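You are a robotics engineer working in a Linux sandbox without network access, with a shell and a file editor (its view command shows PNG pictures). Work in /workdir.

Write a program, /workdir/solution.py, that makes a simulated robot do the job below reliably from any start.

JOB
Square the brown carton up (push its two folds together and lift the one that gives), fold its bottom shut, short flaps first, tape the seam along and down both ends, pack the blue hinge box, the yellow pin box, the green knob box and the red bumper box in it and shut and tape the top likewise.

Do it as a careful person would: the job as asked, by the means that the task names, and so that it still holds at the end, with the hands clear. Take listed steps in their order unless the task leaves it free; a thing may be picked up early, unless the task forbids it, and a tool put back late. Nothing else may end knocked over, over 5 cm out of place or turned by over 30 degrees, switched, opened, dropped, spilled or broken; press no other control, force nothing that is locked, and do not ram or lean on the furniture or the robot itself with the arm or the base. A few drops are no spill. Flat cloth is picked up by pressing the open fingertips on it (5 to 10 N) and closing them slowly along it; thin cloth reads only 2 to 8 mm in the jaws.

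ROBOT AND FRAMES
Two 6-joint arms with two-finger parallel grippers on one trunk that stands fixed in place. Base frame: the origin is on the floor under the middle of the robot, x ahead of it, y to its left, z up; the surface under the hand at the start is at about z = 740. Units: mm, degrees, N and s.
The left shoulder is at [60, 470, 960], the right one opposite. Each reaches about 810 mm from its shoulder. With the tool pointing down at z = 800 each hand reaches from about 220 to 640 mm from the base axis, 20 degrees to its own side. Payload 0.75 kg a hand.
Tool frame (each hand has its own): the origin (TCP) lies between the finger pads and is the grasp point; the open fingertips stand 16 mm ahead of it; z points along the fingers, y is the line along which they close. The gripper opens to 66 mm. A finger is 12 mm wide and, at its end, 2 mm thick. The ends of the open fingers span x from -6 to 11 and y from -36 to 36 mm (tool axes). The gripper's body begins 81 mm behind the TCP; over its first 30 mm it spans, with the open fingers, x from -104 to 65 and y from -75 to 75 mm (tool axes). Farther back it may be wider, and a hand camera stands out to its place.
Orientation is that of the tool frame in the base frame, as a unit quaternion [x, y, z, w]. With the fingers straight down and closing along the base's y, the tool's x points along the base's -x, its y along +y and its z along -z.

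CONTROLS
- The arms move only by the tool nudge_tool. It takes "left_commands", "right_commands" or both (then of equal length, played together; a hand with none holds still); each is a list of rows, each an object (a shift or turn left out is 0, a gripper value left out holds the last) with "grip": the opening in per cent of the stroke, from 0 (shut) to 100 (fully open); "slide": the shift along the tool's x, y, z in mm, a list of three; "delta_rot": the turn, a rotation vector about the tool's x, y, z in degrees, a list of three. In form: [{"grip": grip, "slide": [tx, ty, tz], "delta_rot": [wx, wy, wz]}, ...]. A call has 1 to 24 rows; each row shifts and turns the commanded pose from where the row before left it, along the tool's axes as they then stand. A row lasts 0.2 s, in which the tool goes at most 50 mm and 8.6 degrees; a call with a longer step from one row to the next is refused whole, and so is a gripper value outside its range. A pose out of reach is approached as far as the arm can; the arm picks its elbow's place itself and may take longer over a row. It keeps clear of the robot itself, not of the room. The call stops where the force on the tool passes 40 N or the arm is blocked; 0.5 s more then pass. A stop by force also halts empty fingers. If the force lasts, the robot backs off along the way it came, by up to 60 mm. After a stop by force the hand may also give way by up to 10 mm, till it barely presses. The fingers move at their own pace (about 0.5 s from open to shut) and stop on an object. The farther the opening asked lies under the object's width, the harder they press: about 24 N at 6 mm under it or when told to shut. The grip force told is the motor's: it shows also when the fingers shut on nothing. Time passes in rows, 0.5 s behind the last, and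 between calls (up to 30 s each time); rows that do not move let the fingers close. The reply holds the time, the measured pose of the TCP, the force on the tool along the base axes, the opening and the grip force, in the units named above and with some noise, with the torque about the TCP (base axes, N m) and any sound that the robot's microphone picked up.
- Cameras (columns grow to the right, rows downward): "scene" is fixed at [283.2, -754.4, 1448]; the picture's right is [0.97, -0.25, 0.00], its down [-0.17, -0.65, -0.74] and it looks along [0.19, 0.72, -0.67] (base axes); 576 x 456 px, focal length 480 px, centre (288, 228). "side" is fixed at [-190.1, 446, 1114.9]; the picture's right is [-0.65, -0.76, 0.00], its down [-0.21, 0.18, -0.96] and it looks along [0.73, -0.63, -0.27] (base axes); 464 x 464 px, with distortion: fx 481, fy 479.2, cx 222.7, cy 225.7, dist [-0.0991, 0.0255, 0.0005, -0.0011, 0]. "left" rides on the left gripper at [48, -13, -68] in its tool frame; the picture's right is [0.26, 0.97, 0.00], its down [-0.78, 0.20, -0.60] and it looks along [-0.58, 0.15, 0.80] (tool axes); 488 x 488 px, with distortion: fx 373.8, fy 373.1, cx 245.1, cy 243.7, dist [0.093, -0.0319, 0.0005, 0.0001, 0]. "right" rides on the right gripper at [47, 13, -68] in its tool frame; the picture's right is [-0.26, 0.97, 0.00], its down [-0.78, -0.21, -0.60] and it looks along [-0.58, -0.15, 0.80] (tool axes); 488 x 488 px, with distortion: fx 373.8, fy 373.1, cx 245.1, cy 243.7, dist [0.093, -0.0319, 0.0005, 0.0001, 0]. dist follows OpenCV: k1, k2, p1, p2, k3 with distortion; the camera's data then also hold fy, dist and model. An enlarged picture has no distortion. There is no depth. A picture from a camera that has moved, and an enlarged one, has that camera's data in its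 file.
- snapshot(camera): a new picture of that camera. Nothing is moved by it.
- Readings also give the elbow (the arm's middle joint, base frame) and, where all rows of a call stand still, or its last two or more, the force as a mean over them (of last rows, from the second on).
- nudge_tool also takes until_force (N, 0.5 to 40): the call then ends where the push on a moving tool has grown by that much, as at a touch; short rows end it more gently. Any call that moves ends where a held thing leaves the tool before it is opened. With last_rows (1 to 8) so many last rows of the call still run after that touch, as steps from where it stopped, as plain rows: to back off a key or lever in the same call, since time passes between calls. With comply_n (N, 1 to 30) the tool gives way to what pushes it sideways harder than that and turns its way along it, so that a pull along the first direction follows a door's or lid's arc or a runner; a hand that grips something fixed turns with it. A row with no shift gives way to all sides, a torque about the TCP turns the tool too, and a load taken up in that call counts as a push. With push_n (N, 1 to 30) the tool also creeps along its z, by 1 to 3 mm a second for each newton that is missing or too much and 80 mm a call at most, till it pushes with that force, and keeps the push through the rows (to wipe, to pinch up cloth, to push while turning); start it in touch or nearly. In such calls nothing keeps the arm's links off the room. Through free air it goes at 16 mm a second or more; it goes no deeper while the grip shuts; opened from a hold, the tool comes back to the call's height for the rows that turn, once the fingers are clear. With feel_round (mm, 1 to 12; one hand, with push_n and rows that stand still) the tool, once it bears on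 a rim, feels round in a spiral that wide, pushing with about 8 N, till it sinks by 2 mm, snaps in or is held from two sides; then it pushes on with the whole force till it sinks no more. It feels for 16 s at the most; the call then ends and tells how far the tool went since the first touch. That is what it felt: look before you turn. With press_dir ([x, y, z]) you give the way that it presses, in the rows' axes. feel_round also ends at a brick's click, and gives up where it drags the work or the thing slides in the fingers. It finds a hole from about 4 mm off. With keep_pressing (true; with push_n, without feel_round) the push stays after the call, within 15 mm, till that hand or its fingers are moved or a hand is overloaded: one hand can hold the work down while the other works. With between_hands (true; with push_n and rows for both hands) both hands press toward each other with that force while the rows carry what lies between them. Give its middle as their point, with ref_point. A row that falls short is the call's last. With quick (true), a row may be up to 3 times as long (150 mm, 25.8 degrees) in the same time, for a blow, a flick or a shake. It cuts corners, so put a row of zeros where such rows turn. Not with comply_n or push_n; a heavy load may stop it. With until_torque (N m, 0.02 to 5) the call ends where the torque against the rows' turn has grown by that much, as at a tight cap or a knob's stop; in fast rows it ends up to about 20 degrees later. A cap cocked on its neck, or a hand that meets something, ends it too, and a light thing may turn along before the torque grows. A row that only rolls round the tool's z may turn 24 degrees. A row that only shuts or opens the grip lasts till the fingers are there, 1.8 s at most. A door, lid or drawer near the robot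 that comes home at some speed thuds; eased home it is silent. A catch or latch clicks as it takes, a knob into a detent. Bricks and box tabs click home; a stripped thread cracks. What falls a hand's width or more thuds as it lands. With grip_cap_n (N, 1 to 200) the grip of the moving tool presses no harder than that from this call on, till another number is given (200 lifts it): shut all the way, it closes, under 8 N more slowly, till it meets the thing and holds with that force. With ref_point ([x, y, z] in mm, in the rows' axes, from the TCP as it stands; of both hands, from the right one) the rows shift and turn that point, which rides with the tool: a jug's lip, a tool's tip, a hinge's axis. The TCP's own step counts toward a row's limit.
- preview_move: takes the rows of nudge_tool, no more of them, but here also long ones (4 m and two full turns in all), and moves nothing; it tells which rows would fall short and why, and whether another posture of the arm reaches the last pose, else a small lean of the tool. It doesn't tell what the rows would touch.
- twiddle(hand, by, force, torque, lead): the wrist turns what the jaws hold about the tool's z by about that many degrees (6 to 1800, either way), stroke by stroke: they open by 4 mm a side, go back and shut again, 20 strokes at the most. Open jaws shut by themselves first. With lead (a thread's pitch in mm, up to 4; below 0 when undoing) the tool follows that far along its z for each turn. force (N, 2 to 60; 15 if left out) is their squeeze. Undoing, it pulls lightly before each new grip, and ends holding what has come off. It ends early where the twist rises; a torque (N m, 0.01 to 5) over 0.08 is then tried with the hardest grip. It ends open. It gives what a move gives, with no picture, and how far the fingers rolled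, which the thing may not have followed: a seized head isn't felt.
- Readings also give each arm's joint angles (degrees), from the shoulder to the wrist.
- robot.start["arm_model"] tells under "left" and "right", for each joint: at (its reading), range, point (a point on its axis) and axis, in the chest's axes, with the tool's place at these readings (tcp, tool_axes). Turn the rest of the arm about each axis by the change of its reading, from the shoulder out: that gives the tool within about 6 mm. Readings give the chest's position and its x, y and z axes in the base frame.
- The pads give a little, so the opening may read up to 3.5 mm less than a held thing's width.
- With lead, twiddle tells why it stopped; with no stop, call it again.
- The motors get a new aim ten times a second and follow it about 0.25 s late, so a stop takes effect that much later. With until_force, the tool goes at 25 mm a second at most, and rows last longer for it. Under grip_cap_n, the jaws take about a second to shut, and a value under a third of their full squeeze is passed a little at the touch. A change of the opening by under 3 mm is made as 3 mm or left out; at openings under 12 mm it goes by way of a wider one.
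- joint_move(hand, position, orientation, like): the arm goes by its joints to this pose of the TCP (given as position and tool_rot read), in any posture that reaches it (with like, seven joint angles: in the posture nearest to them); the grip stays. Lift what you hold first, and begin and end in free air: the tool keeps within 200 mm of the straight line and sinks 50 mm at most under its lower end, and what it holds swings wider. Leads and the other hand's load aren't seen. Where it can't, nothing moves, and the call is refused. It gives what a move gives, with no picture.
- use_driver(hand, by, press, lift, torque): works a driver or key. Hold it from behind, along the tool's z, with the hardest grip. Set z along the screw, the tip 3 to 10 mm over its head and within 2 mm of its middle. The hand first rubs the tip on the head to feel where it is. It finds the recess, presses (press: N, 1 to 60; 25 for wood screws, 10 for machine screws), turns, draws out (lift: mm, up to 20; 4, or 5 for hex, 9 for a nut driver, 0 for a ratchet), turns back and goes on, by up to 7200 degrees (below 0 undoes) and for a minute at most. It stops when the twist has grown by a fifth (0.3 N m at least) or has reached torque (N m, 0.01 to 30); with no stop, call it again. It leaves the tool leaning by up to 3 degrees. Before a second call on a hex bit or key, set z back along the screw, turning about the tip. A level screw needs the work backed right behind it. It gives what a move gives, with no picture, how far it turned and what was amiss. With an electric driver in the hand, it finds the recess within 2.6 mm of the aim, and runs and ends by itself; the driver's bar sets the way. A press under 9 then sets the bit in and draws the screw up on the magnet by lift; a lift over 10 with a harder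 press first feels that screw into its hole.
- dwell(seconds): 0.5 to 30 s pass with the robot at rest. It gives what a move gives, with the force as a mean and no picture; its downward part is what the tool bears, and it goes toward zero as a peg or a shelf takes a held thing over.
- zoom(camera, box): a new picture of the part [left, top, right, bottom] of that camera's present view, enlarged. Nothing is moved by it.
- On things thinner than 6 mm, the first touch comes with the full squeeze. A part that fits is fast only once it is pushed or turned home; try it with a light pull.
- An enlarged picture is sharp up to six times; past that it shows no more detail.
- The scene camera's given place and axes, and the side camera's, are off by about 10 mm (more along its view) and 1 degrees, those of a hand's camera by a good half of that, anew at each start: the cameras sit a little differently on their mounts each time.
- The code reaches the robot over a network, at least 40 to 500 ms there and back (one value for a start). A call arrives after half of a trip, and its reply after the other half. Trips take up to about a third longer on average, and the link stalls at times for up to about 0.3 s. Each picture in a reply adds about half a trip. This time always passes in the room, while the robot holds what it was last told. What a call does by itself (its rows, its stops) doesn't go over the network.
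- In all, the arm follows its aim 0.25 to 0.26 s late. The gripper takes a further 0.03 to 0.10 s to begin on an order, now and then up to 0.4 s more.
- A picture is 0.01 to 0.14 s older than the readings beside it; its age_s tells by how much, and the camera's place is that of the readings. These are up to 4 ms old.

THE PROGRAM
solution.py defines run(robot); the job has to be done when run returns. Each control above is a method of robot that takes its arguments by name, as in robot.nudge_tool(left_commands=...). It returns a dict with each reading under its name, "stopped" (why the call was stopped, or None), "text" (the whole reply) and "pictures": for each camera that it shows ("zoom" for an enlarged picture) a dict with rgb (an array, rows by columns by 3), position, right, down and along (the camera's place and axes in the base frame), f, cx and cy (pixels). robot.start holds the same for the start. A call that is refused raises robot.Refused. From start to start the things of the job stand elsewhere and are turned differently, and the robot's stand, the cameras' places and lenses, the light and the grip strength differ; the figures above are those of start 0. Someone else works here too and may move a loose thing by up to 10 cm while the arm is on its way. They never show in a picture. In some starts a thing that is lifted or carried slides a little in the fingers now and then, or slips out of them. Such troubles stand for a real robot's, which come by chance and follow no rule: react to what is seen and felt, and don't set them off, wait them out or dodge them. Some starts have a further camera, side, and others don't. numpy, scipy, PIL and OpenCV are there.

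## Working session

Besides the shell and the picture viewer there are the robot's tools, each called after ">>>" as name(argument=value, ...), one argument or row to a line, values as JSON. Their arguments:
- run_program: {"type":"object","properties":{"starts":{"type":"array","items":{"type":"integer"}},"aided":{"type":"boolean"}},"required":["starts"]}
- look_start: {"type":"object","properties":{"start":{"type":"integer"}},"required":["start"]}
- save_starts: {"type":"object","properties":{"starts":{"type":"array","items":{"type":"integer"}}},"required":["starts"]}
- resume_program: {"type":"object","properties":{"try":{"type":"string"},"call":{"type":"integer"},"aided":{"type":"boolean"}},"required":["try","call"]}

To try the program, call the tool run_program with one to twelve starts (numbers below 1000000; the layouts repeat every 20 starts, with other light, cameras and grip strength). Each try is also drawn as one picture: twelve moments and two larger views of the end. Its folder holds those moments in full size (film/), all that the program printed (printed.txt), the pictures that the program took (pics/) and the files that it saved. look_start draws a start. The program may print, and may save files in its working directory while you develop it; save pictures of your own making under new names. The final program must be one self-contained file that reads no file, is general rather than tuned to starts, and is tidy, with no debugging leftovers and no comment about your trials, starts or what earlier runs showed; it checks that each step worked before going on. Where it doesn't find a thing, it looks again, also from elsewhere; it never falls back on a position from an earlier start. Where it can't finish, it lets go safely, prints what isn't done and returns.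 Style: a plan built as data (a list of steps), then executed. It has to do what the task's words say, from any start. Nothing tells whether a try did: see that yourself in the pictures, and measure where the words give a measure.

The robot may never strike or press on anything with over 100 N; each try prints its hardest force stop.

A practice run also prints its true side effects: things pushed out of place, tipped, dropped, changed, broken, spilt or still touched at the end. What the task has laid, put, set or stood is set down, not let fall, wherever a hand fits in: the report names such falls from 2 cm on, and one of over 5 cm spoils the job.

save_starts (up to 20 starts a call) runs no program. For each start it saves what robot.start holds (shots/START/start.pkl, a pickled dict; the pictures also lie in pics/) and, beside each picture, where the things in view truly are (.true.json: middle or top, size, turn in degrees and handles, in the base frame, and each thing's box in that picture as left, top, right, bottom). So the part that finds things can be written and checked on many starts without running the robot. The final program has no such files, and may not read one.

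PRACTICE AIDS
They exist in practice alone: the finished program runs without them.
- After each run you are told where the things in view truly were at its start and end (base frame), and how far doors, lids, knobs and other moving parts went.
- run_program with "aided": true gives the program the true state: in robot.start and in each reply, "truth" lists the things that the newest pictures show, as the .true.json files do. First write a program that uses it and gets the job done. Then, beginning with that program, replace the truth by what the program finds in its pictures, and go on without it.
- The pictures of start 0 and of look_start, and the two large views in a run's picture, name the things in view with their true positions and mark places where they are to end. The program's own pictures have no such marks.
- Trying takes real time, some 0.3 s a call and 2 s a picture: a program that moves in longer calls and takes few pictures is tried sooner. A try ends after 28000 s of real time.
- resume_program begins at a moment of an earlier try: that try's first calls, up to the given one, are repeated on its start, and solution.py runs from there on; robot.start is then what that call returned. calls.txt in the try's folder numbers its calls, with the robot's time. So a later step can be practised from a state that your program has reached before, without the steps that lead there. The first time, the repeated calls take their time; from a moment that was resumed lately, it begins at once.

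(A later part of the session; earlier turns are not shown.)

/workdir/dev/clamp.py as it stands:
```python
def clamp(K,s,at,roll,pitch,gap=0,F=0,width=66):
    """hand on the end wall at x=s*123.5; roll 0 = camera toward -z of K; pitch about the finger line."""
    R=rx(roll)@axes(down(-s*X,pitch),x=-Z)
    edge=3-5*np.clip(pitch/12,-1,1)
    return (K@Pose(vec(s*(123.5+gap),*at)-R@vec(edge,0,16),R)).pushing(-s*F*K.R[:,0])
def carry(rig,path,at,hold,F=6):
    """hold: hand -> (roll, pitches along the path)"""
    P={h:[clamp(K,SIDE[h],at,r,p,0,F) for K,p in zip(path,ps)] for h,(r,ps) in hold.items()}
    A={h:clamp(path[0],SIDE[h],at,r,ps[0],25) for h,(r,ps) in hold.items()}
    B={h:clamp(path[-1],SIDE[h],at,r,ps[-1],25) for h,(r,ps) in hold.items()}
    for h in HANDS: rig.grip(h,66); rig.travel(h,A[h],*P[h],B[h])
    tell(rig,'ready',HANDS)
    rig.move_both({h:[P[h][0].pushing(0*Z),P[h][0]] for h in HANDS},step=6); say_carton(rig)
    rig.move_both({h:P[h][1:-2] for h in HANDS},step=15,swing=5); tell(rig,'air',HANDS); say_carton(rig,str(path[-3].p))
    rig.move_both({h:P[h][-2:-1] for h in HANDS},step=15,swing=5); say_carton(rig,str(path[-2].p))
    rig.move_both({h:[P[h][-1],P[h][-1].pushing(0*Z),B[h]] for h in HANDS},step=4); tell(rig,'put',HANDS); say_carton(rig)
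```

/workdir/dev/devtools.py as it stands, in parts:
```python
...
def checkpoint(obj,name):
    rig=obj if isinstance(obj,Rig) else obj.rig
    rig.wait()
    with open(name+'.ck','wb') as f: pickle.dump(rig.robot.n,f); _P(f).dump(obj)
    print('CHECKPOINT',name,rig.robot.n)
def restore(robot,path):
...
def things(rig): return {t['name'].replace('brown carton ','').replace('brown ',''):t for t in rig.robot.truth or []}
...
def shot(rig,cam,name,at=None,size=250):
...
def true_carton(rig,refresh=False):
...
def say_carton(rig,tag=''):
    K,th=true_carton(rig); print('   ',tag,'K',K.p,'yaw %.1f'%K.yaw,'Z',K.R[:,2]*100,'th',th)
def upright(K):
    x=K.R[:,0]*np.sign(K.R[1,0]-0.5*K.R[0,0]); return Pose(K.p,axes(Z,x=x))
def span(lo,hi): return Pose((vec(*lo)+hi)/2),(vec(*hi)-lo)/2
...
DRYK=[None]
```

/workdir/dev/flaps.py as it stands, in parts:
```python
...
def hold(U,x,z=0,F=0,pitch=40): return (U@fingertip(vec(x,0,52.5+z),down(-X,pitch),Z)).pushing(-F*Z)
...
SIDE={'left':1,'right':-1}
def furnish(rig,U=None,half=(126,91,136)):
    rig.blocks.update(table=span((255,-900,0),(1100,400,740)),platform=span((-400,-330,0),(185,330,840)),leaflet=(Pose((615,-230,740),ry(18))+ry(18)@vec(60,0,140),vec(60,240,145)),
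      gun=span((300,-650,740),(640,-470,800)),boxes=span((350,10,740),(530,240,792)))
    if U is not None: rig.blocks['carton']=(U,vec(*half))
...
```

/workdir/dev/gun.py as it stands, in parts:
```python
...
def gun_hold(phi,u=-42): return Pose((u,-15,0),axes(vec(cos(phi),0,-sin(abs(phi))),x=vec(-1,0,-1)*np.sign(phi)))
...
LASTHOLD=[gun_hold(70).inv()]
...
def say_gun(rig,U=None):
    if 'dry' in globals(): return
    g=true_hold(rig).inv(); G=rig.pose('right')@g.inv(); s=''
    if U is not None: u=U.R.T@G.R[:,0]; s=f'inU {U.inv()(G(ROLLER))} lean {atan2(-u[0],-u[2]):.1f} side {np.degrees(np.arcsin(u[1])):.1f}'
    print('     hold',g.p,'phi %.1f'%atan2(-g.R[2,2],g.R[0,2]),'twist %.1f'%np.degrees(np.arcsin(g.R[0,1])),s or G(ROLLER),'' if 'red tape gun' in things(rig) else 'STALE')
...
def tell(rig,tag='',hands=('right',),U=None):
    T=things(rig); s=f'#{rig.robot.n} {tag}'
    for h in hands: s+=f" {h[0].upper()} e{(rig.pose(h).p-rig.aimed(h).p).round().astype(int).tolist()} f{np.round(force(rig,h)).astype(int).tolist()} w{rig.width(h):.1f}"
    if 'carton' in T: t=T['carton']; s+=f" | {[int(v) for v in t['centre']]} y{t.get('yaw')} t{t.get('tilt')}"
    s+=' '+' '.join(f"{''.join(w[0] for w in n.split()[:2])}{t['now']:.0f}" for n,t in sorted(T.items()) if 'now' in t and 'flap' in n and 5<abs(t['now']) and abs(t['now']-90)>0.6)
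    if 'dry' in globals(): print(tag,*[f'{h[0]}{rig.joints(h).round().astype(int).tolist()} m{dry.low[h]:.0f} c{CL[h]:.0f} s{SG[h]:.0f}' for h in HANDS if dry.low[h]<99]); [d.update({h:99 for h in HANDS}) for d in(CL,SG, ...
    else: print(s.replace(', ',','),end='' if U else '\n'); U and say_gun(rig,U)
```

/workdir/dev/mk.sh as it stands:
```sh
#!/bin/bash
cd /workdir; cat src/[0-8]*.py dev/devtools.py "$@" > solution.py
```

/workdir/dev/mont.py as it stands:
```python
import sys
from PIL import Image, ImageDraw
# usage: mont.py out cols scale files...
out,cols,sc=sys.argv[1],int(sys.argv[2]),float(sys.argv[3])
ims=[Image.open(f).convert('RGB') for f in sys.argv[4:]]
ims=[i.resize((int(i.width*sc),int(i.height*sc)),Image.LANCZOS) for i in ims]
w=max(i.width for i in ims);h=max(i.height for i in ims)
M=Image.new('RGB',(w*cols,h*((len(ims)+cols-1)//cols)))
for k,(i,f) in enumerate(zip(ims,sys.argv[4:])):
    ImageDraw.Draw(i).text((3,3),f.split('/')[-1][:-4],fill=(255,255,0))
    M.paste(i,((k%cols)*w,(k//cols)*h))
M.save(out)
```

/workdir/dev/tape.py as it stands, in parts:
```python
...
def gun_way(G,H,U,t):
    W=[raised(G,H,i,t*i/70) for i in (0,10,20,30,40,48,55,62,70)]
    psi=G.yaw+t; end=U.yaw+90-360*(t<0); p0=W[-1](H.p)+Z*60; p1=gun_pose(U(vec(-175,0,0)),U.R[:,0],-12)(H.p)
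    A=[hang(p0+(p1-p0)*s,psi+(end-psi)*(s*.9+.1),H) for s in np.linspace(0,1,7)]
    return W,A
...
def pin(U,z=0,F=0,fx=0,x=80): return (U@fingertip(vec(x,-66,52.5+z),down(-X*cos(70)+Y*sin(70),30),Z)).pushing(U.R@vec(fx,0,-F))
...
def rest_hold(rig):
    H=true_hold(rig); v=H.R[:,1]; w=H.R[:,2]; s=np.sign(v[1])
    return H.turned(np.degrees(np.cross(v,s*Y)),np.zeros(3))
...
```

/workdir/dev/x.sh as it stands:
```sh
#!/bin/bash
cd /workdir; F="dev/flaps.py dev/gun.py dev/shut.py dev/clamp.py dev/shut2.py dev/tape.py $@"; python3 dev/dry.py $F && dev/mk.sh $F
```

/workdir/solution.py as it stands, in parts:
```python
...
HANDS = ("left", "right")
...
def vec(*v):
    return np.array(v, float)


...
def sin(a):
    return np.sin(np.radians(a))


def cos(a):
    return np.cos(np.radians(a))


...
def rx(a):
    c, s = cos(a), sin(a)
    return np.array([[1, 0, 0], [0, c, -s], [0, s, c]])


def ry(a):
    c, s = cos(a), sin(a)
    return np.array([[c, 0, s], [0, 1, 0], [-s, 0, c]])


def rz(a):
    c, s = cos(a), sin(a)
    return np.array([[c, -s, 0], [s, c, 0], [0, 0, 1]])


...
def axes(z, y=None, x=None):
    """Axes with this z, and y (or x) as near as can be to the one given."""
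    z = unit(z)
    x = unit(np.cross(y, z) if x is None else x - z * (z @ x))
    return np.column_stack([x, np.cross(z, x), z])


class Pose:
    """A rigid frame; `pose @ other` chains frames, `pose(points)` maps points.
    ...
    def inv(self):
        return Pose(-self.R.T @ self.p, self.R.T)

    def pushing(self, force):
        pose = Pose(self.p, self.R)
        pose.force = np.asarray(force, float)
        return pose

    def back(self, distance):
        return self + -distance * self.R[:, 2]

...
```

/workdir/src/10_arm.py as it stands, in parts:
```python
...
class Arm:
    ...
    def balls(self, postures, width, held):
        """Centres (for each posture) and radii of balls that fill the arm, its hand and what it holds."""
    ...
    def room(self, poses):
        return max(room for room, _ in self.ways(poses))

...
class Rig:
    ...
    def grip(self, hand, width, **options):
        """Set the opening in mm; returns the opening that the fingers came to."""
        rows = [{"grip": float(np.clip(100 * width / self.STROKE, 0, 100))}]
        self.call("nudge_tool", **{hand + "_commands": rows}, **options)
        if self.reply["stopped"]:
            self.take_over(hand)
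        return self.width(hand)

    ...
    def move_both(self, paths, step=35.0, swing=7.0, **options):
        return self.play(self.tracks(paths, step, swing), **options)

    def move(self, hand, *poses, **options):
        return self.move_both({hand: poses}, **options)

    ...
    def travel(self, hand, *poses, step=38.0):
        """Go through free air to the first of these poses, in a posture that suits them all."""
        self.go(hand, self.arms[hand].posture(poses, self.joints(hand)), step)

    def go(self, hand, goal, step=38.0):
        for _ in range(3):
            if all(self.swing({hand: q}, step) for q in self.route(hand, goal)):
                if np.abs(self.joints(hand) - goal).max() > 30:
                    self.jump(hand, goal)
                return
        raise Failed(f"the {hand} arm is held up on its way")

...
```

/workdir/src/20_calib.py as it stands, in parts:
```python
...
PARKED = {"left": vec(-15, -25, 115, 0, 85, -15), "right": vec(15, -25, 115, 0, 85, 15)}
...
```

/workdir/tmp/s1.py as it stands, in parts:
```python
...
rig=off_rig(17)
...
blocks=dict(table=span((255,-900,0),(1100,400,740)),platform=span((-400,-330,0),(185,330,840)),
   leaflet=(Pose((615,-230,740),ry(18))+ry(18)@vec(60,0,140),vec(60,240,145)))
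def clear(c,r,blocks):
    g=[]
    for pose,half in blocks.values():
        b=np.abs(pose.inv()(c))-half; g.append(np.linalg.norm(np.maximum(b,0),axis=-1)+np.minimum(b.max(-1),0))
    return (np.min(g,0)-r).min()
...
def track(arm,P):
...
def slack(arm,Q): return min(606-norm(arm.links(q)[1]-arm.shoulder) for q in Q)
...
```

```bash
cd /workdir; cat tmp/s4.py; cat dev/off.py; cat dev/dry.py | head -50
```

```text
exec(open('/workdir/tmp/s1.py').read().split("if __name__")[0]); exec(open('/workdir/dev/clamp.py').read())
from multiprocessing import Pool
blocks['boxes']=span((330,0,740),(550,260,792)); blocks['gun']=span((300,-650,740),(640,-470,800))
def best(job):
    tag,hand,path,ats,P0,P1,PM=job; arm=rig.arms[hand]; s=arm.side; res=[]
    for roll in range(-180,180,15):
      for at in ats:
        for p0,p1,pm in itertools.product(P0,P1,PM):
            ps=np.interp(np.arange(len(path)),(1,2,len(path)-3,len(path)-2),(p0,pm,pm,p1))
            P=[clamp(K,s,at,roll,p) for K,p in zip(path,ps)]
            P=[P[0].back(25)]+P+[P[-1].back(25)]
            Q,m=track(arm,P)
            if m<3: continue
            c,r=arm.balls(Q,66,[]); cl=clear(c,r,blocks); sing=np.abs(Q[:,4]).min()
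            res.append((round(min(m*2,cl*1.5,sing*2,slack(arm,Q),40)-0.15*(abs(p0)+abs(p1)+abs(pm))),roll,at,p0,pm,p1,'m',round(m),'cl',round(cl),'sing',round(sing),'sl',round(slack(arm,Q))))
    return f'{tag} {hand} '+str(sorted(res,key=lambda r:-r[0])[:2]).replace(' ','').replace("'",'')
if __name__=='__main__':
  jobs=[]; PP=(-30,-15,0,15,30)
  for yaw,x,y in((130,400,-215),(125,410,-215),(130,420,-200)):
    A=Pose((384,-240,828.6),rz(92)@rx(90)); B=Pose((x,y,794),rz(yaw))
    path=[A,A+Z*40]+[Pose((395,-230,890),rz(90+b)@rx(90-90*a)) for a,b in((0.1,0),(0.5,5),(0.9,15))]+[B+Z*50,B]
    jobs+=[(f'up2 {yaw} {x}',h,path,[(15,28)],PP,(-38,-25,25,38),(-15,0,15)) for h in HANDS]
  print(*Pool().map(best,jobs),sep='\n')
import glob,sys
for f in sorted(glob.glob('/workdir/src/[0-8]*.py'))+['/workdir/dev/devtools.py']: exec(compile(open(f).read(),f,'exec'))
class FakeRobot:
    Refused=Exception
    def __init__(s,n): s.start=pickle.load(open(f'/workdir/shots/{n%20}/start.pkl','rb'))
def off_rig(n):
    rig=Rig(FakeRobot(n)); f=f'/workdir/cal/{n}.pk'
    if os.path.exists(f):
        for h,(z,p,R) in pickle.load(open(f,'rb')).items(): rig.arms[h].zero=z; rig.arms[h].mount=Pose(p,R)
    return rig
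def ortho(v,z,x0,x1,y0,y1,res=1.0,grid=50,F=None):
    xs=np.arange(x1,x0,-res); ys=np.arange(y1,y0,-res)
    P=np.stack([*np.meshgrid(xs,ys,indexing='ij'),np.full((len(xs),len(ys)),z)],-1)
    u=v.pixels(P if F is None else F(P)).astype(np.float32); im=cv2.remap(v.rgb,u[...,0],u[...,1],cv2.INTER_CUBIC)
    if grid:
        for x in range(-(-x0//grid)*grid,x1,grid):
            r=int((x1-x)/res); im[min(r,len(xs)-1),::3]=(0,255,255); cv2.putText(im,str(x),(0,r),0,.35,(255,255,255))
        for y in range(-(-y0//grid)*grid,y1,grid):
            c=int((y1-y)/res); im[::3,min(c,len(ys)-1)]=(0,255,255); cv2.putText(im,str(y),(c,10),0,.35,(255,255,255))
    return im
def show(ims,cols=None,name='a'):
    cols=cols or len(ims); h=max(i.shape[0] for i in ims); w=max(i.shape[1] for i in ims)
    M=np.zeros((h*(-(-len(ims)//cols)),w*cols,3),np.uint8)
    for k,i in enumerate(ims): M[k//cols*h:k//cols*h+i.shape[0],k%cols*w:k%cols*w+i.shape[1]]=i
    Image.fromarray(M).save(f'/workdir/tmp/{name}.png')
"""dry run: python3 dev/dry.py dev/eN.py  (kinematics only; truth frozen at the checkpoint)"""
import sys,os
exec(open('/workdir/dev/off.py').read())
for f in sys.argv[1:]: exec(compile(open(f).read(),f,'exec'))
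_tell=tell
os.makedirs('/workdir/tmp/dry_start17',exist_ok=True); os.chdir('/workdir/tmp/dry_start17')
class Dry:
    Refused=ValueError
    def __init__(s): s.start={}; s.rig=None; s.low={h:99 for h in HANDS}
    def any(s,**kw):
        r=dict(s.rig.reply); r['stopped']=None
        for h in HANDS:
            a=s.rig.arms[h]; P=a.tool(s.rig.aim[h]); r[h+'_position']=P.p; r[h+'_tool_rot']=Rotation.from_matrix(P.R).as_quat()
            r[h+'_joint angles']=np.insert(s.rig.aim[h]*a.mirror,2,0)
            for row in kw.get(h+'_commands',[]):
                if 'grip' in row: r[h+'_gripper_width']=max(row['grip']*0.66,0)
        return r
    def __getattr__(s,n): return s.any
dry=Dry(); _restore=restore
def restore(robot,path):
    o=_restore(robot,path); rig=o if isinstance(o,Rig) else o.rig; dry.rig=rig; rig.robot.truth=rig.reply.get('truth'); return o
def shot(*a,**k): pass
def checkpoint(*a): pass
SG={h:99 for h in HANDS}; _cmd=Rig.command; CL={h:99 for h in HANDS}
def _c(s,h,q,f):
    dry.low[h]=min(dry.low[h],s.arms[h].margin(q)); SG[h]=min(SG[h],abs(q[4])); CL[h]=min(CL[h],s.clearance(h,q,but=('carton',))[0]); return _cmd(s,h,q,f)
Rig.command=_c
def tell(rig,tag="",*a,**k):
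    print(tag,*[f'{h[0]}{rig.joints(h).round().astype(int).tolist()} m{dry.low[h]:.0f} c{CL[h]:.0f}'.replace(', ',',') for h in HANDS if dry.low[h]<99]); CL.update({h:99 for h in HANDS}); dry.low={h:99 for h in HANDS}
def say_carton(*a): pass
DRYK=[None]; tell=_tell
_tc=true_carton
def true_carton(rig,r=False): return (DRYK[0],90) if DRYK[0] else _tc(rig)
run(dry)
```

```bash
cd /workdir; sed -n '1,/if __name__/p' tmp/s1.py | head -40; cat > tmp/s6.py <<'EOF'
exec(open('/workdir/tmp/s1.py').read().split("if __name__")[0]); exec(open('/workdir/dev/clamp.py').read())
from multiprocessing import Pool
blocks['boxes']=span((330,0,740),(550,260,792)); blocks['gun']=span((300,-650,740),(640,-470,800))
def best(job):
    tag,hand,path,at,P0,P1,PM=job; arm=rig.arms[hand]; s=arm.side; res=[]
    for roll in range(-180,180,30):
        for p0,p1,pm in itertools.product(P0,P1,PM):
            ps=np.interp(np.arange(len(path)),(1,3,len(path)-4,len(path)-2),(p0,pm,pm,p1))
            P=[clamp(K,s,at,roll,p) for K,p in zip(path,ps)]
            P=[P[0].back(25)]+P+[P[-1].back(25)]
            Q,m=track(arm,P)
            if m<3: continue
            c,r=arm.balls(Q,30,[]); cl=clear(c,r,blocks); sing=np.abs(Q[:,4]).min()
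            res.append((round(min(m*2,cl*1.5,sing*2,slack(arm,Q),40)-0.15*(abs(p0)+abs(p1)+abs(pm))),roll,p0,pm,p1,'m',round(m),'cl',round(cl),'sing',round(sing),'sl',round(slack(arm,Q))))
    return f'{tag} {hand} '+str(sorted(res,key=lambda r:-r[0])[:2]).replace(' ','').replace("'",'')
if __name__=='__main__':
  jobs=[]; PP=(-15,0,15)
  for y0 in (131,95):
   for d in(1,-1):
    A=Pose((380,-189,876),rz(y0)@rx(180)); C=vec(400,-215,0)
    path=[A,A+Z*20]+[Pose(C+Z*z,rz(y)@rx(180+d*a)) for z,y,a in((905,(y0+95)/2,0),(915,95,30),(910,95,60),(900,95,90),(890,95,135),(850,95,170),(820,95,180),(794,95,180))]
    jobs+=[(f'yaw {y0} d{d}',h,path,(0,30),PP,PP,PP) for h in HANDS]
  print(*Pool().map(best,jobs),sep='\n')
EOF
time python3 tmp/s6.py
```

```text
exec(open('/workdir/dev/off.py').read()); exec(open('/workdir/dev/flaps.py').read()); exec(open('/workdir/dev/gun.py').read())
import itertools
rig=off_rig(17)
for a in rig.arms.values(): a.zero=np.zeros(6)
L,R=rig.arms['left'],rig.arms['right']
blocks=dict(table=span((255,-900,0),(1100,400,740)),platform=span((-400,-330,0),(185,330,840)),
   leaflet=(Pose((615,-230,740),ry(18))+ry(18)@vec(60,0,140),vec(60,240,145)))
def clear(c,r,blocks):
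    g=[]
    for pose,half in blocks.values():
        b=np.abs(pose.inv()(c))-half; g.append(np.linalg.norm(np.maximum(b,0),axis=-1)+np.minimum(b.max(-1),0))
    return (np.min(g,0)-r).min()
PATH=[(-160,-50,-12,0),(-135,-50,-12,6),(-135,0,-12,6),(-115,12,-14,0),(-50,12,-14,0),(30,12,-14,0),(110,12,-10,0),(125,12,20,0),(135,0,60,-5),(135,-50,62,-6),(140,-50,25,0)]
def track(arm,P):
    best=None
    q0=arm.joints(P[0])
    if q0 is None: return None,-99
    for q in (wrap(q0),wrap(q0*(1,1,1,1,-1,1)+(0,0,0,180,0,180))):
        Q=[q]
        for a,b in zip(P,P[1:]):
            for s in(.33,.66,1):
                q=arm.joints(a.toward(b,s),q)
                if q is None: return None,-99
            Q.append(q)
        m=min(arm.margin(q) for q in Q)
        if best is None or m>best[1]: best=(np.array(Q),m)
    return best
def slack(arm,Q): return min(606-norm(arm.links(q)[1]-arm.shoulder) for q in Q)
def evaluate(th,xc,yc,phi):
    H=gun_hold(phi,-46).inv(); held=[np.c_[H(GUN_BALLS[:,:3]),GUN_BALLS[:,3]-4]]; out=[]
    for zc in (876,795):
        U=Pose((xc,yc,zc),rz(th))
        P=[roll(rig,U,H,x,z,l,(F,0)) for x,z,l,F in PATH]
        Q,m=track(R,P)
        if m<3: return None
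        c,r=R.balls(Q,22,held); cl=clear(c,r,blocks); sing=np.abs(Q[1:10,4]).min()
        # left, side hold
        best=(-99,)
        for xs,ps,pitch,cam in itertools.product((-20,30,80),(20,45,70),(30,45,60),(0,)):
            Pl=U@fingertip(vec(xs,-66,52.4),down(-X*cos(ps)+Y*sin(ps),pitch),Z); q,ml=track(L,[Pl])
yaw 131 d1 left [(-58,120,0,0,-15,m,17,cl,-37,sing,48,sl,145),(-61,120,0,-15,-15,m,14,cl,-37,sing,48,sl,118)]
yaw 131 d1 right [(-45,-90,-15,0,-15,m,8,cl,-27,sing,98,sl,79),(-47,-90,-15,-15,-15,m,8,cl,-27,sing,84,sl,79)]
yaw 131 d-1 left [(-55,-120,15,0,-15,m,11,cl,-34,sing,51,sl,98),(-57,-120,0,0,-15,m,11,cl,-37,sing,56,sl,98)]
yaw 131 d-1 right [(-31,0,-15,-15,15,m,8,cl,-16,sing,84,sl,48),(-32,0,-15,-15,0,m,8,cl,-18,sing,84,sl,48)]
yaw 95 d1 left [(-32,30,-15,0,15,m,16,cl,-19,sing,50,sl,110),(-35,30,-15,-15,15,m,16,cl,-19,sing,50,sl,110)]
yaw 95 d1 right [(-39,60,-15,0,15,m,5,cl,-23,sing,95,sl,159),(-40,30,-15,0,15,m,6,cl,-24,sing,88,sl,185)]
yaw 95 d-1 left [(-32,30,-15,0,15,m,16,cl,-19,sing,50,sl,110),(-35,30,-15,-15,15,m,16,cl,-19,sing,39,sl,110)]
yaw 95 d-1 right [(-39,60,-15,0,15,m,20,cl,-23,sing,95,sl,159),(-40,30,-15,0,15,m,25,cl,-24,sing,88,sl,185)]
real	0m10.046s
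user	0m19.365s
sys	0m0.121s
```

```bash
cd /workdir; cat > tmp/s6.py <<'EOF'
exec(open('/workdir/tmp/s1.py').read().split("if __name__")[0]); exec(open('/workdir/dev/clamp.py').read())
from multiprocessing import Pool
blocks['boxes']=span((330,0,740),(550,260,792)); blocks['gun']=span((300,-650,740),(640,-470,800))
def score(arm,P,w):
    Q,m=track(arm,P)
    if m<3: return None
    c,r=arm.balls(Q,w,[]); cl=clear(c,r,blocks); sing=np.abs(Q[:,4]).min()
    return min(m*2,cl*1.5,sing*2,slack(arm,Q),40),f'm{m:.0f} cl{cl:.0f} sg{sing:.0f} sl{slack(arm,Q):.0f}'
def best(job):
    yaw,x,y=job; out=f'yaw {yaw} {x},{y}:'
    A=Pose((380,-189,876),rz(131)); lie=Pose((x,y,828.6),rz(yaw)@rx(90))
    path=[A,A+Z*20]+[Pose(vec(380+(x-380)*s,-189+(y+189)*s,z),rz(131+(yaw-131)*s)@rx(a)) for s,z,a in((.7,900,0),(1,915,30),(1,900,60),(1,850,88))]+[lie]
    for hand in HANDS:
      arm=rig.arms[hand]; res=[]
      for roll in range(-180,180,30):
        for p0,p1 in itertools.product((-12,0,12),(-12,0,12)):
            ps=np.interp(np.arange(len(path)),(1,2,4,5),(p0,0,0,p1))
            P=[clamp(K,arm.side,(40,0),roll,p) for K,p in zip(path,ps)]
            s=score(arm,[P[0].back(25)]+P+[P[-1].back(25)],50)
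            if s: res.append((round(s[0]-0.15*(abs(p0)+abs(p1))),roll,p0,p1,s[1]))
      out+=f' {hand[0]} {max(res) if res else None}'
    # pinch the upper flap; frame K: z toward the opening, the pinched flap at y=-86.7
    res=[]
    for cam,diag,bend in itertools.product((1,-1),(0,20,40,-20),(0,15,30)):
        P=[]
        for s in np.linspace(0,1,7):
            a=90*(1-s); K=Pose((x+(400-x)*s,y+(-215-y)*s,740+88.5*sin(a)+54*cos(a)),rz(yaw+(130-yaw)*s)@rx(-a))
            F=K@Pose((0,-86.7,50.6),rx(bend*(1-s)))
            P.append(F@Pose((0,0,75),ry(-diag*1)@axes(-Z,x=cam*X)))
        s=score(R,[P[0].back(50)]+P+[P[-1].back(50)],40)
        if s: res.append((round(s[0]-.2*bend),cam,diag,bend,s[1]))
    return (out+f' pinch {sorted(res)[::-1][:2]}').replace("'",'').replace(', ',',')
if __name__=='__main__':
  print(*Pool().map(best,[(yaw,x,y) for yaw in(95,110,125) for x,y in((420,-230),(460,-200),(460,-240))]),sep='\n')
EOF
time python3 tmp/s6.py
```

```text
yaw 95 420,-230: l (-24,30,12,0,m14 cl-15 sg43 sl106) r (-1,30,12,-12,m4 cl1 sg89 sl61) pinch [(37,-1,0,15,m28 cl39 sg30 sl53),(37,-1,-20,15,m35 cl38 sg54 sl56)]
yaw 95 460,-200: l (-24,30,12,0,m13 cl-15 sg43 sl98) r (4,30,12,-12,m4 cl6 sg87 sl61) pinch [(37,-1,0,15,m34 cl50 sg29 sl53),(37,-1,-20,15,m35 cl49 sg54 sl56)]
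yaw 95 460,-240: l (-24,30,12,0,m9 cl-15 sg43 sl71) r (-4,30,12,-12,m4 cl0 sg90 sl61) pinch [(37,-1,0,15,m26 cl50 sg26 sl53),(37,-1,-20,15,m35 cl49 sg52 sl56)]
yaw 110 420,-230: l (-24,30,12,0,m19 cl-15 sg43 sl143) r (0,30,12,-12,m4 cl3 sg98 sl61) pinch [(37,-1,-20,15,m26 cl39 sg46 sl56),(34,1,40,30,m20 cl82 sg49 sl42)]
yaw 110 460,-200: l (-24,30,12,0,m19 cl-15 sg43 sl144) r (5,-30,12,0,m4 cl4 sg109 sl67) pinch [(37,-1,-20,15,m33 cl49 sg44 sl56),(36,1,40,0,m18 cl55 sg51 sl42)]
yaw 110 460,-240: l (-24,30,12,0,m16 cl-15 sg43 sl113) r (-3,30,12,-12,m4 cl0 sg101 sl61) pinch [(37,1,40,0,m19 cl65 sg56 sl42),(37,-1,-20,15,m25 cl49 sg41 sl56)]
yaw 125 420,-230: l (-23,60,12,0,m19 cl-14 sg46 sl143) r None pinch [(40,1,40,0,m27 cl44 sg63 sl42),(37,1,40,15,m28 cl82 sg64 sl42)]
yaw 125 460,-200: l (-24,90,12,0,m4 cl-15 sg47 sl153) r None pinch [(40,1,40,0,m28 cl59 sg62 sl42),(37,1,40,15,m28 cl82 sg62 sl42)]
yaw 125 460,-240: l (-24,90,12,0,m8 cl-15 sg42 sl118) r None pinch [(40,1,40,0,m28 cl37 sg64 sl42),(37,1,40,15,m28 cl82 sg65 sl42)]
real	0m7.019s
user	0m12.505s
sys	0m0.071s
```

```bash
cd /workdir; cat > tmp/s7.py <<'EOF'
exec(open('/workdir/tmp/s6.py').read().split("def best")[0])
def best(job):
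    y0,x0,at=job; yaw,x,y=105,440,-230; out=f'start {y0} {x0} at {at}:'
    A=Pose((x0,-189,876),rz(y0)); lie=Pose((x,y,828.6),rz(yaw)@rx(90))
    path=[A,A+Z*20]+[Pose(vec(x0+(x-x0)*s,-189+(y+189)*s,z),rz(y0+(yaw-y0)*s)@rx(a)) for s,z,a in((.7,900,0),(1,915,30),(1,900,60),(1,850,88))]+[lie]
    for hand in HANDS:
      arm=rig.arms[hand]; res=[]
      for roll in range(-180,180,15):
        if abs(sin(roll))*25+abs(at[1])>42: continue
        for p0,p1 in itertools.product((-15,0,15),(-12,0,12)):
            ps=np.interp(np.arange(len(path)),(1,2,4,5),(p0,0,0,p1))
            P=[clamp(K,arm.side,at,roll,p) for K,p in zip(path,ps)]
            s=score(arm,[P[0].back(20)]+P+[P[-1].back(20)],50)
            if s: res.append((round(s[0]-0.15*(abs(p0)+abs(p1))),roll,p0,p1,s[1]))
      out+=f' {hand[0]} {max(res) if res else None}'
    return out.replace("'",'').replace(', ',',')
if __name__=='__main__':
  print(*Pool().map(best,[(y0,x0,at) for y0,x0 in((131,380),(125,385),(110,400)) for at in((40,25),(20,25),(20,0),(0,25))]),sep='\n')
EOF
time python3 tmp/s7.py
```

```text
start 131 380 at (40,25): l (12,-30,15,12,m16 cl11 sg45 sl96) r (7,-30,15,12,m5 cl10 sg107 sl60)
start 131 380 at (20,25): l (-15,-30,0,12,m13 cl-9 sg45 sl93) r (-13,-30,15,12,m7 cl-6 sg108 sl57)
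start 131 380 at (20,0): l (-11,-90,-15,12,m20 cl-4 sg37 sl124) r (-20,-30,15,12,m6 cl-10 sg106 sl79)
start 131 380 at (0,25): l (-44,-150,-15,12,m8 cl-27 sg37 sl121) r (-31,-30,15,12,m4 cl-18 sg108 sl53)
start 125 385 at (40,25): l (12,-30,15,12,m16 cl11 sg41 sl96) r (8,150,0,-12,m8 cl6 sg109 sl63)
start 125 385 at (20,25): l (-15,-30,0,12,m13 cl-9 sg45 sl93) r (-11,-30,0,12,m7 cl-6 sg109 sl57)
start 125 385 at (20,0): l (-4,-90,-15,12,m20 cl0 sg37 sl124) r (-10,-135,-15,12,m4 cl-4 sg94 sl62)
start 125 385 at (0,25): l (-44,-150,-15,12,m14 cl-27 sg36 sl121) r (-29,-30,0,12,m4 cl-18 sg108 sl53)
start 110 400 at (40,25): l (16,-150,-15,12,m20 cl13 sg38 sl128) r (5,150,-15,-12,m10 cl6 sg92 sl63)
start 110 400 at (20,25): l (-12,-150,0,12,m17 cl-7 sg42 sl125) r (-19,150,0,-12,m7 cl-11 sg106 sl60)
start 110 400 at (20,0): l (6,-90,0,12,m20 cl5 sg37 sl124) r (-10,-135,-15,12,m4 cl-4 sg94 sl124)
start 110 400 at (0,25): l (-42,-150,0,12,m14 cl-27 sg44 sl121) r (-29,-30,0,12,m4 cl-18 sg106 sl53)
real	0m10.601s
user	0m17.765s
sys	0m0.099s
```

```bash
cd /workdir; cat >> dev/tape.py <<'EOF'
def cut(rig,U):
    H=rest_hold(rig); r=lambda *a:roll(rig,U,H,*a)
    rig.move('right',r(134,-58,45,(-4,0)),r(138,-58,32,(-4,0)),step=6,swing=3); tell(rig,'cut',U=U)
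    rig.move_both({'right':[r(146,-58,30),r(180,-50,25),r(180,40,10)],'left':[pin(U,0,12)]*3},step=15); tell(rig,'off',U=U)
    rig.move('left',pin(U),pin(U,40),step=10); rig.go('left',PARKED['left'])
def put_gun(rig,G,U):
    H=rest_hold(rig); r=lambda *a:roll(rig,U,H,*a); H=H.inv()
    rig.move('right',r(100,50,0),r(-100,50,-12),r(-175,50,-12))
    t=max((100,70,40,-100,-70),key=lambda t:rig.arms['right'].room([p@H for p in sum(gun_way(G,H,U,t),[])])); W,A=gun_way(G,H,U,t)
    rig.move('right',*[a@H for a in A[::-1]],step=25,swing=6); rig.point['right']=np.zeros(3)
    rig.move('right',(W[-1]+Z*15)@H,W[-1]@H,step=10); tell(rig,'head'); say_gun(rig)
    rig.load['right']=(2.0,np.zeros(3)); rig.held['right']=[]
    rig.move('right',*[w@H for w in W[::-1]],step=12,swing=4); tell(rig,'down'); say_gun(rig)
    rig.load['right']=(0,np.zeros(3)); rig.move('right',W[0]@H); rig.grip('right',50); rig.move('right',(W[0]@H).back(90),step=15)
    if 'dry' not in globals(): print(things(rig).get('red tape gun'))
def tip_over(rig,A,lie):
    furnish(rig,A); at=(46,25); hold={'left':-30,'right':-30}
    path=[A,A+Z*20]+[Pose(np.r_[(A.p+(lie.p-A.p)*s)[:2],z],rz(A.yaw+(lie.yaw-A.yaw)*s)@rx(a)) for s,z,a in((.7,900,0),(1,915,30),(1,900,60),(1,850,88))]+[lie]
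    ps=np.interp(np.arange(len(path)),(1,2,4,5),(18,0,0,12)); F=10
    P={h:[clamp(K,s,at,hold[h],p,0,F) for K,p in zip(path,ps)] for h,s in SIDE.items()}
    a={h:clamp(A,s,at,hold[h],ps[0],18) for h,s in SIDE.items()}; b={h:clamp(lie,s,at,hold[h],ps[-1],20) for h,s in SIDE.items()}
    for h in HANDS: rig.grip(h,46); rig.travel(h,a[h]+Z*30,a[h],*P[h],b[h])
    rig.move_both({h:[a[h]] for h in HANDS}); tell(rig,'ready',HANDS)
    rig.move_both({h:[P[h][0].pushing(0*Z),P[h][0]] for h in HANDS},step=5); say_carton(rig)
    rig.move_both({h:P[h][1:3] for h in HANDS},step=12,swing=4); tell(rig,'air',HANDS); say_carton(rig,str(path[2].p))
    rig.move_both({h:P[h][3:-1] for h in HANDS},step=15,swing=5); tell(rig,'air',HANDS); say_carton(rig,str(path[-2].p))
    rig.move_both({h:[P[h][-1],P[h][-1].pushing(0*Z),b[h]] for h in HANDS},step=4); tell(rig,'put',HANDS); say_carton(rig)
    rig.move_both({h:[b[h]+Z*80] for h in HANDS})
def raise_up(rig,lie,V):
    """lie: z toward the opening, y down"""
    furnish(rig,lie); best=[]
    for cam,diag,bend in itertools.product((1,-1),(0,20,40,-20),(0,15)):
        P=[]
        for s in np.linspace(0,1,9):
            a=90*(1-s); K=Pose(np.r_[(lie.p+(V.p-lie.p)*s)[:2],740+88.5*sin(a)+54*cos(a)],rz(lie.yaw+(V.yaw-lie.yaw)*s)@rx(-a))
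            P.append(K@Pose((0,-86.7,50.6),rx(bend*(1-s)))@Pose((0,0,76),ry(-diag)@axes(-Z,x=cam*X)))
        best.append((min(25,rig.arms['right'].room([P[0].back(50)]+P))-0.1*bend-0.1*abs(diag),cam,diag,bend,P))
    s,cam,diag,bend,P=max(best,key=lambda b:b[0]); print(s,cam,diag,bend)
    rig.grip('right',66); rig.travel('right',P[0].back(50),*P)
    rig.move('right',P[0],step=10); print('grip',rig.grip('right',0,grip_cap_n=20)); tell(rig,'pinch'); say_carton(rig)
    for i in(1,3,5,7): rig.move('right',*P[i:i+2],step=12,swing=4); tell(rig,'up'); say_carton(rig)
    rig.grip('right',40,grip_cap_n=200); rig.move('right',P[-1].back(60),step=15); say_carton(rig)
import itertools
EOF
cat > dev/e43.py <<'EOF'
def run(robot):
    rig=restore(robot,'068_start17/d'); DRYK[0]=Pose((379,-189,876),rz(131)); U=Pose((376.8,-187.9,876.3),rz(131))
    H=gun_hold(-45); LASTHOLD[0]=H.inv()
    cut(rig,U); put_gun(rig,Pose((470,-550,769),rz(10)),U); rig.go('right',PARKED['right']); checkpoint(rig,'p')
    shot(rig,'scene','s3',U(vec(100,0,20)),130); shot(rig,'side','s2',U(vec(0,0,20)),180)
    U=upright(true_carton(rig)[0]); lie=Pose((440,-230,828.6),rz(105)@rx(90))
    tip_over(rig,U,lie); rig.go('left',PARKED['left']); checkpoint(rig,'l')
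    K=true_carton(rig)[0]; lie=Pose(lie.p if 'dry' in globals() else K.p,rz(105 if 'dry' in globals() else upright(K).yaw)@rx(-90))
    raise_up(rig,lie,Pose((400,-215,794),rz(130))); checkpoint(rig,'u')
EOF
dev/x.sh dev/e43.py | tail -22
```

```text
cut r[88, 14, 93, -61, 73, 48] m35 c33 s73
off l[-44, 51, 52, 117, -71, 95] m19 c33 s71 r[77, -1, 85, -35, 66, 38] m56 c35 s66
head l[-15, -25, 115, 0, 85, -15] m19 c37 s0 r[-4, 4, 114, -28, 55, 81] m55 c-11 s26
down r[-29, 27, 138, 129, 35, 16] m39 c17 s28
ready l[-86, 38, 95, -70, -48, 77] m33 c15 s2 r[-4, 43, 84, 55, 107, -169] m5 c17 s34
air l[-65, 40, 99, 3, -49, 28] m31 c15 s42 r[-10, 42, 93, 65, 112, -170] m10 c63 s99
air l[-46, 50, 78, 58, -48, -101] m20 c41 s44 r[-7, 55, 69, 65, 113, -72] m14 c30 s99
put l[-44, 51, 83, 56, -52, -98] m17 c17 s48 r[-9, 59, 64, 64, 115, -71] m11 c13 s99
23.0 -1 -20 0
grip 0.0
pinch l[-15, -25, 115, 0, 85, -15] m23 c44 s1 r[75, 24, 145, -99, 88, 79] m5 c-7 s88
up r[64, -4, 142, -94, 57, 36] m31 c29 s57
up r[52, -5, 123, -58, 44, -21] m38 c99 s44
up r[46, 11, 98, -29, 57, -61] m59 c99 s44
up r[45, 35, 68, -20, 80, -81] m35 c99 s60
```

>>> resume_program(
  try="068_start17",
  call=137,
  aided=true,
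)

```text
start 17: the program crashed; ended at 342 s after 19 calls; force stops 0; side effects: none; picture: runs/069_start17/film.png
truly, at the start (base frame, mm): brown carton middle [440.0, -150.0, 742.0], turned -90.0 degrees; blue hinge box middle [395.0, 180.0, 769.0], turned -90.0 degrees; brown carton inside top [395.0, -150.0, 828.0], turned -90.0 degrees; yellow pin box middle [395.0, 65.0, 764.0], turned -90.0 degrees; green knob box middle [485.0, 180.0, 769.0], turned -90.0 degrees; red bumper box middle [485.0, 65.0, 761.0], turned -90.0 degrees; spares board middle [440.0, 125.0, 744.0], turned -90.0 degrees; brown carton left bottom flap middle [350.0, -115.0, 749.0], turned to 0.0 degrees (shut 90.0, open 0.0); brown carton front bottom flap middle [346.0, -150.0, 742.0], turned to 0.0 degrees (shut 90.0, open 0.0); brown carton left wall middle [440.0, -115.0, 749.0], turned to 2.0 degrees (shut 90.0, open 0.0); brown carton back bottom flap middle [346.0, -320.0, 752.0], turned to 0.0 degrees (shut 90.0, open 0.0); brown carton back wall middle [440.0, -320.0, 752.0], turned to 178.0 degrees (shut 90.0, open 0.0); brown carton right bottom flap middle [350.0, -355.0, 745.0], turned to -0.0 degrees (shut 90.0, open 0.0); brown carton left top flap middle [530.0, -115.0, 749.0], turned to 0.0 degrees (shut 90.0, open 0.0); brown carton front top flap middle [534.0, -150.0, 742.0], turned to 0.0 degrees (shut 90.0, open 0.0); brown carton right wall middle [440.0, -355.0, 745.0], turned to 2.0 degrees (shut 90.0, open 0.0)
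truly, at the end (base frame, mm): brown carton middle [587.0, -385.0, 876.0], turned -66.0 degrees; blue hinge box middle [395.0, 180.0, 769.0], turned -90.0 degrees; brown carton inside top [666.0, -349.0, 921.0], turned -66.0 degrees; yellow pin box middle [395.0, 65.0, 764.0], turned -90.0 degrees; green knob box middle [485.0, 180.0, 769.0], turned -90.0 degrees; red bumper box middle [485.0, 65.0, 761.0], turned -90.0 degrees; brown carton front bottom flap middle [627.0, -367.0, 927.0], turned to 90.1 degrees (shut 90.0, open 0.0); brown carton left bottom flap middle [634.0, -280.0, 923.0], turned to 89.9 degrees (shut 90.0, open 0.0); red tape gun middle [493.0, -550.0, 769.0], turned 10.0 degrees; brown carton front top flap middle [588.0, -384.0, 783.0], turned to 0.9 degrees (shut 90.0, open 0.0); brown carton left wall middle [617.0, -240.0, 876.0], turned to 88.5 degrees (shut 90.0, open 0.0); brown carton right bottom flap middle [701.0, -422.0, 923.0], turned to 89.9 degrees (shut 90.0, open 0.0); brown carton back bottom flap middle [708.0, -335.0, 927.0], turned to 90.2 degrees (shut 90.0, open 0.0); spares board middle [440.0, 125.0, 744.0], turned -90.0 degrees
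truly, parts that move: brown carton left bottom flap turns from 90 (shut) to 0 (open) degrees: 0 at the start, 0 to 89.9 on the way, 89.9 at the end; brown carton front bottom flap turns from 90 (shut) to 0 (open) degrees: 0 at the start, 0 to 90.1 on the way, 90.1 at the end; brown carton left wall turns from 90 (shut) to 0 (open) degrees: 2 at the start, 2 to 88.5 on the way, 88.5 at the end; brown carton back bottom flap turns from 90 (shut) to 0 (open) degrees: 0 at the start, 0 to 90.2 on the way, 90.2 at the end; brown carton back wall turns from 90 (shut) to 0 (open) degrees: 178 at the start, 91.5 to 178 on the way, 91.5 at the end; brown carton right bottom flap turns from 90 (shut) to 0 (open) degrees: -0 at the start, -0 to 89.9 on the way, 89.9 at the end; brown carton left top flap turns from 90 (shut) to 0 (open) degrees: 0 at the start, 0 to 0 on the way, 0 at the end; brown carton front top flap turns from 90 (shut) to 0 (open) degrees: 0 at the start, 0 to 1.6 on the way, 0.9 at the end
   #138 heard snap
#138 cut R e[2,3,-3] f[3,-4,3] w24.8 | [321,-251,876] y-47.0 t90      hold [-47.6 -22.3  -1.8] phi 49.8 twist 10.5 inU [131.9  -1.8   0.2] lean 34.5 side -0.1 
#139 off R e[4,3,-5] f[-2,-2,4] w22.0 | [321,-251,876] y-47.0 t90      hold [-48.8 -23.4  -2.6] phi 42.4 twist 3.2 inU [178.9 -24.5  91.7] lean 9.3 side -6.5 
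#145 head R e[3,-4,3] f[3,-1,-3] w21.8 | [494,-372,876] y-73.0 t90 
     hold [-70.8 -16.7 -11.9] phi 48.1 twist 1.8 [ 433.  -475.2  757.1] 
#147 down R e[-2,1,-4] f[1,0,5] w21.7 | [587,-385,876] y-66.0 t90 
     hold [-72.6 -15.2 -15.9] phi 38.7 twist -1.4 [ 641.7 -571.8  764.9] 
{'name': 'red tape gun', 'centre': [493.0, -550.0, 769.0], 'size': [307.0, 125.0, 58.0], 'yaw': 10.0, 'tilt': 0, 'foot_top_z': [740.0, 798.0], 'handles': [[404.0, -583.0, 769.0]]}
CHECKPOINT p 153
Traceback (most recent call last):
  File "solution.py", line 1106, in run
    tip_over(rig,U,lie); rig.go('left',PARKED['left']); checkpoint(rig,'l')
    ~~~~~~~~^^^^^^^^^^^
  File "solution.py", line 1078, in tip_over
    for h in HANDS: rig.grip(h,46); rig.travel(h,a[h]+Z*30,a[h],*P[h],b[h])
                                    ~~~~~~~~~~^^^^^^^^^^^^^^^^^^^^^^^^^^^^^
  File "solution.py", line 479, in travel
    self.go(hand, self.arms[hand].posture(poses, self.joints(hand)), step)
                  ~~~~~~~~~~~~~~~~~~~~~~~^^^^^^^^^^^^^^^^^^^^^^^^^^
  File "solution.py", line 250, in posture
    raise Failed(f"the {self.name} hand cannot reach {poses[0].p.round()}")
<run_path>.Failed: the left hand cannot reach [ 559. -227.  934.]
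```

```bash
cd /workdir; ls runs/069_start17/film; tail -20 runs/069_start17/calls.txt | cut -c1-60 | tr '\n' ';'; F=$(ls runs/069_start17/film/*.png | tail -6); python3 dev/mont.py tmp/m.png 4 0.8 $F runs/069_start17/s2.png runs/069_start17/s3.png
```

```text
00_272s.png
01_272s.png
02_287s.png
03_287s.png
04_303s.png
05_303s.png
06_323s.png
07_323s.png
08_341s.png
09_341s.png
10_342s.png
11_342s.png
137 288.4 s dwell;138 292.3 s nudge_tool;139 295.5 s nudge_tool;140 297.4 s nudge_tool;141 303.0 s nudge_tool;142 306.7 s nudge_tool;143 311.0 s nudge_tool;144 315.8 s nudge_tool;145 317.9 s nudge_tool;146 323.5 s nudge_tool;147 326.8 s nudge_tool;148 327.7 s nudge_tool;149 328.9 s nudge_tool;150 330.8 s nudge_tool;151 336.5 s nudge_tool;152 338.1 s nudge_tool;153 339.4 s dwell;154 339.6 s zoom;155 340.1 s zoom;156 341.4 s nudge_tool;
```

View /workdir/tmp/m.png

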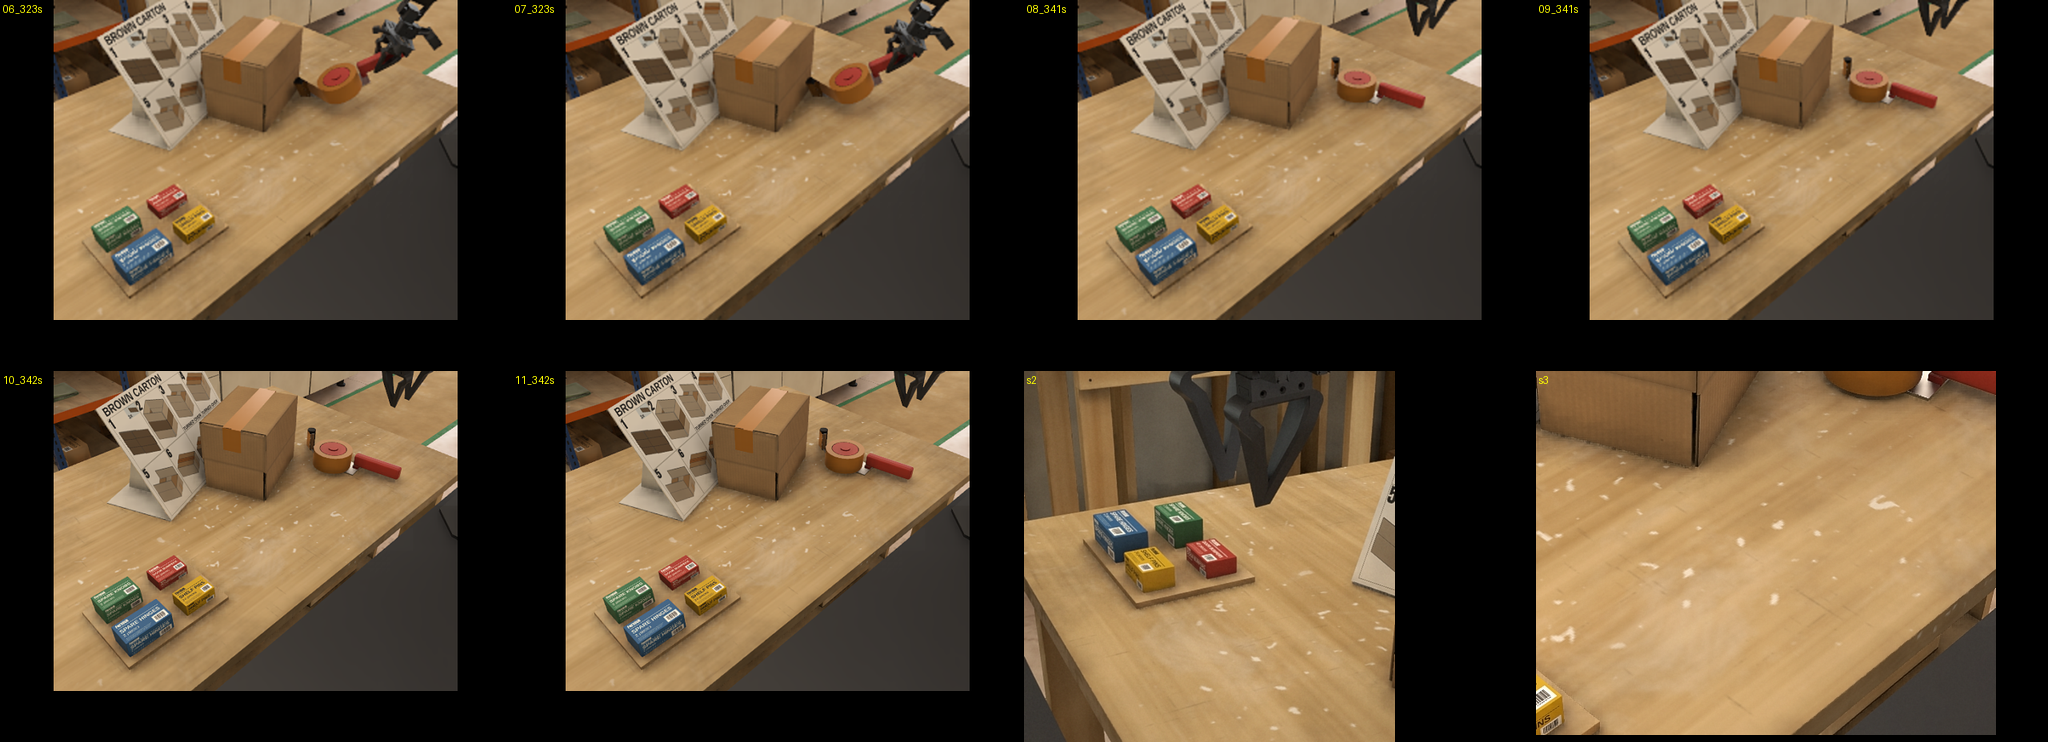

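```bash
cd /workdir; F=$(ls runs/069_start17/film/{02,04,06}*.png); python3 dev/mont.py tmp/m.png 3 1.1 $F
```

```text
(no output)
```

View /workdir/tmp/m.png

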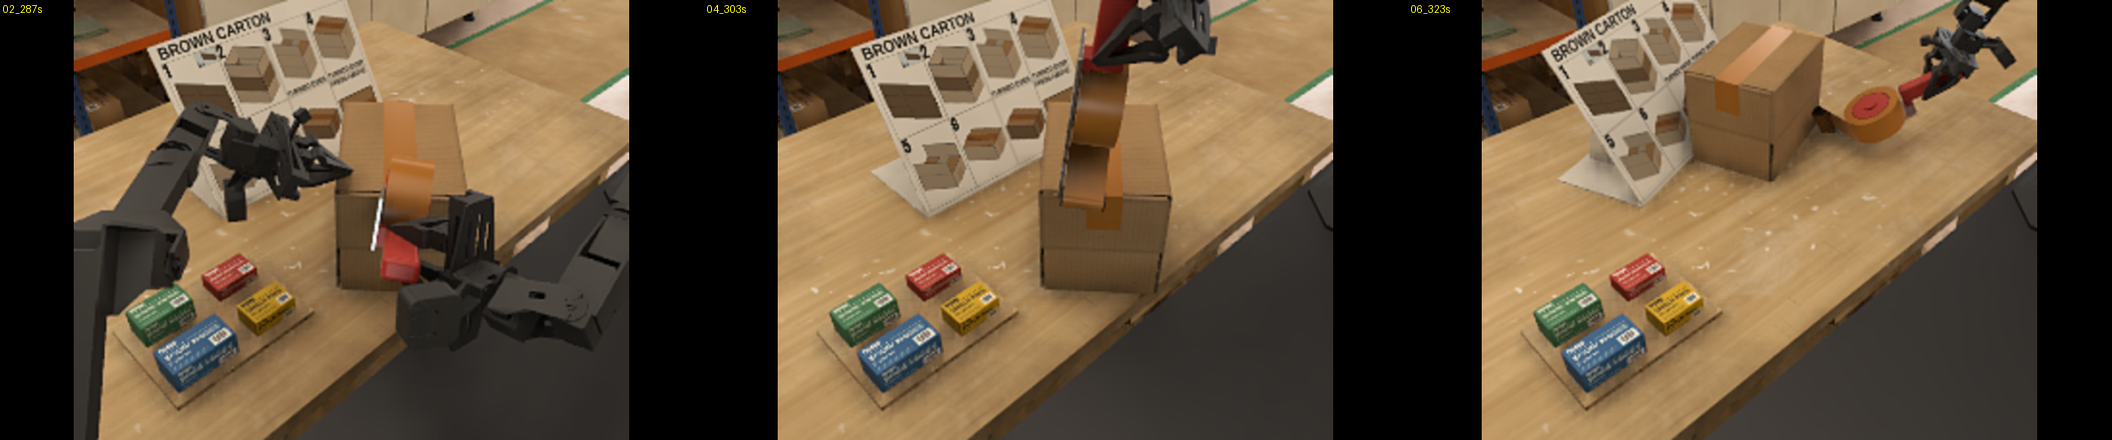

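```bash
cd /workdir; python3 - <<'EOF'
s=open('dev/tape.py').read()
s=s.replace("""H=rest_hold(rig); r=lambda *a:roll(rig,U,H,*a); H=H.inv()
    rig.move('right',r(100,50,0),r(-100,50,-12),r(-175,50,-12))""","""H=rest_hold(rig); r=lambda *a:roll(rig,U,H,*a)
    rig.move('right',r(100,50,0),r(-100,50,-12),r(-175,50,-12)); H=rest_hold(rig).inv()""")
open('dev/tape.py','w').write(s)
EOF
dev/x.sh dev/e43.py | sed -n 3,4p
```

```text
head l[-15, -25, 115, 0, 85, -15] m19 c37 s0 r[-4, 4, 114, -28, 55, 81] m55 c-11 s26
down r[-29, 27, 138, 129, 35, 16] m39 c17 s28
```

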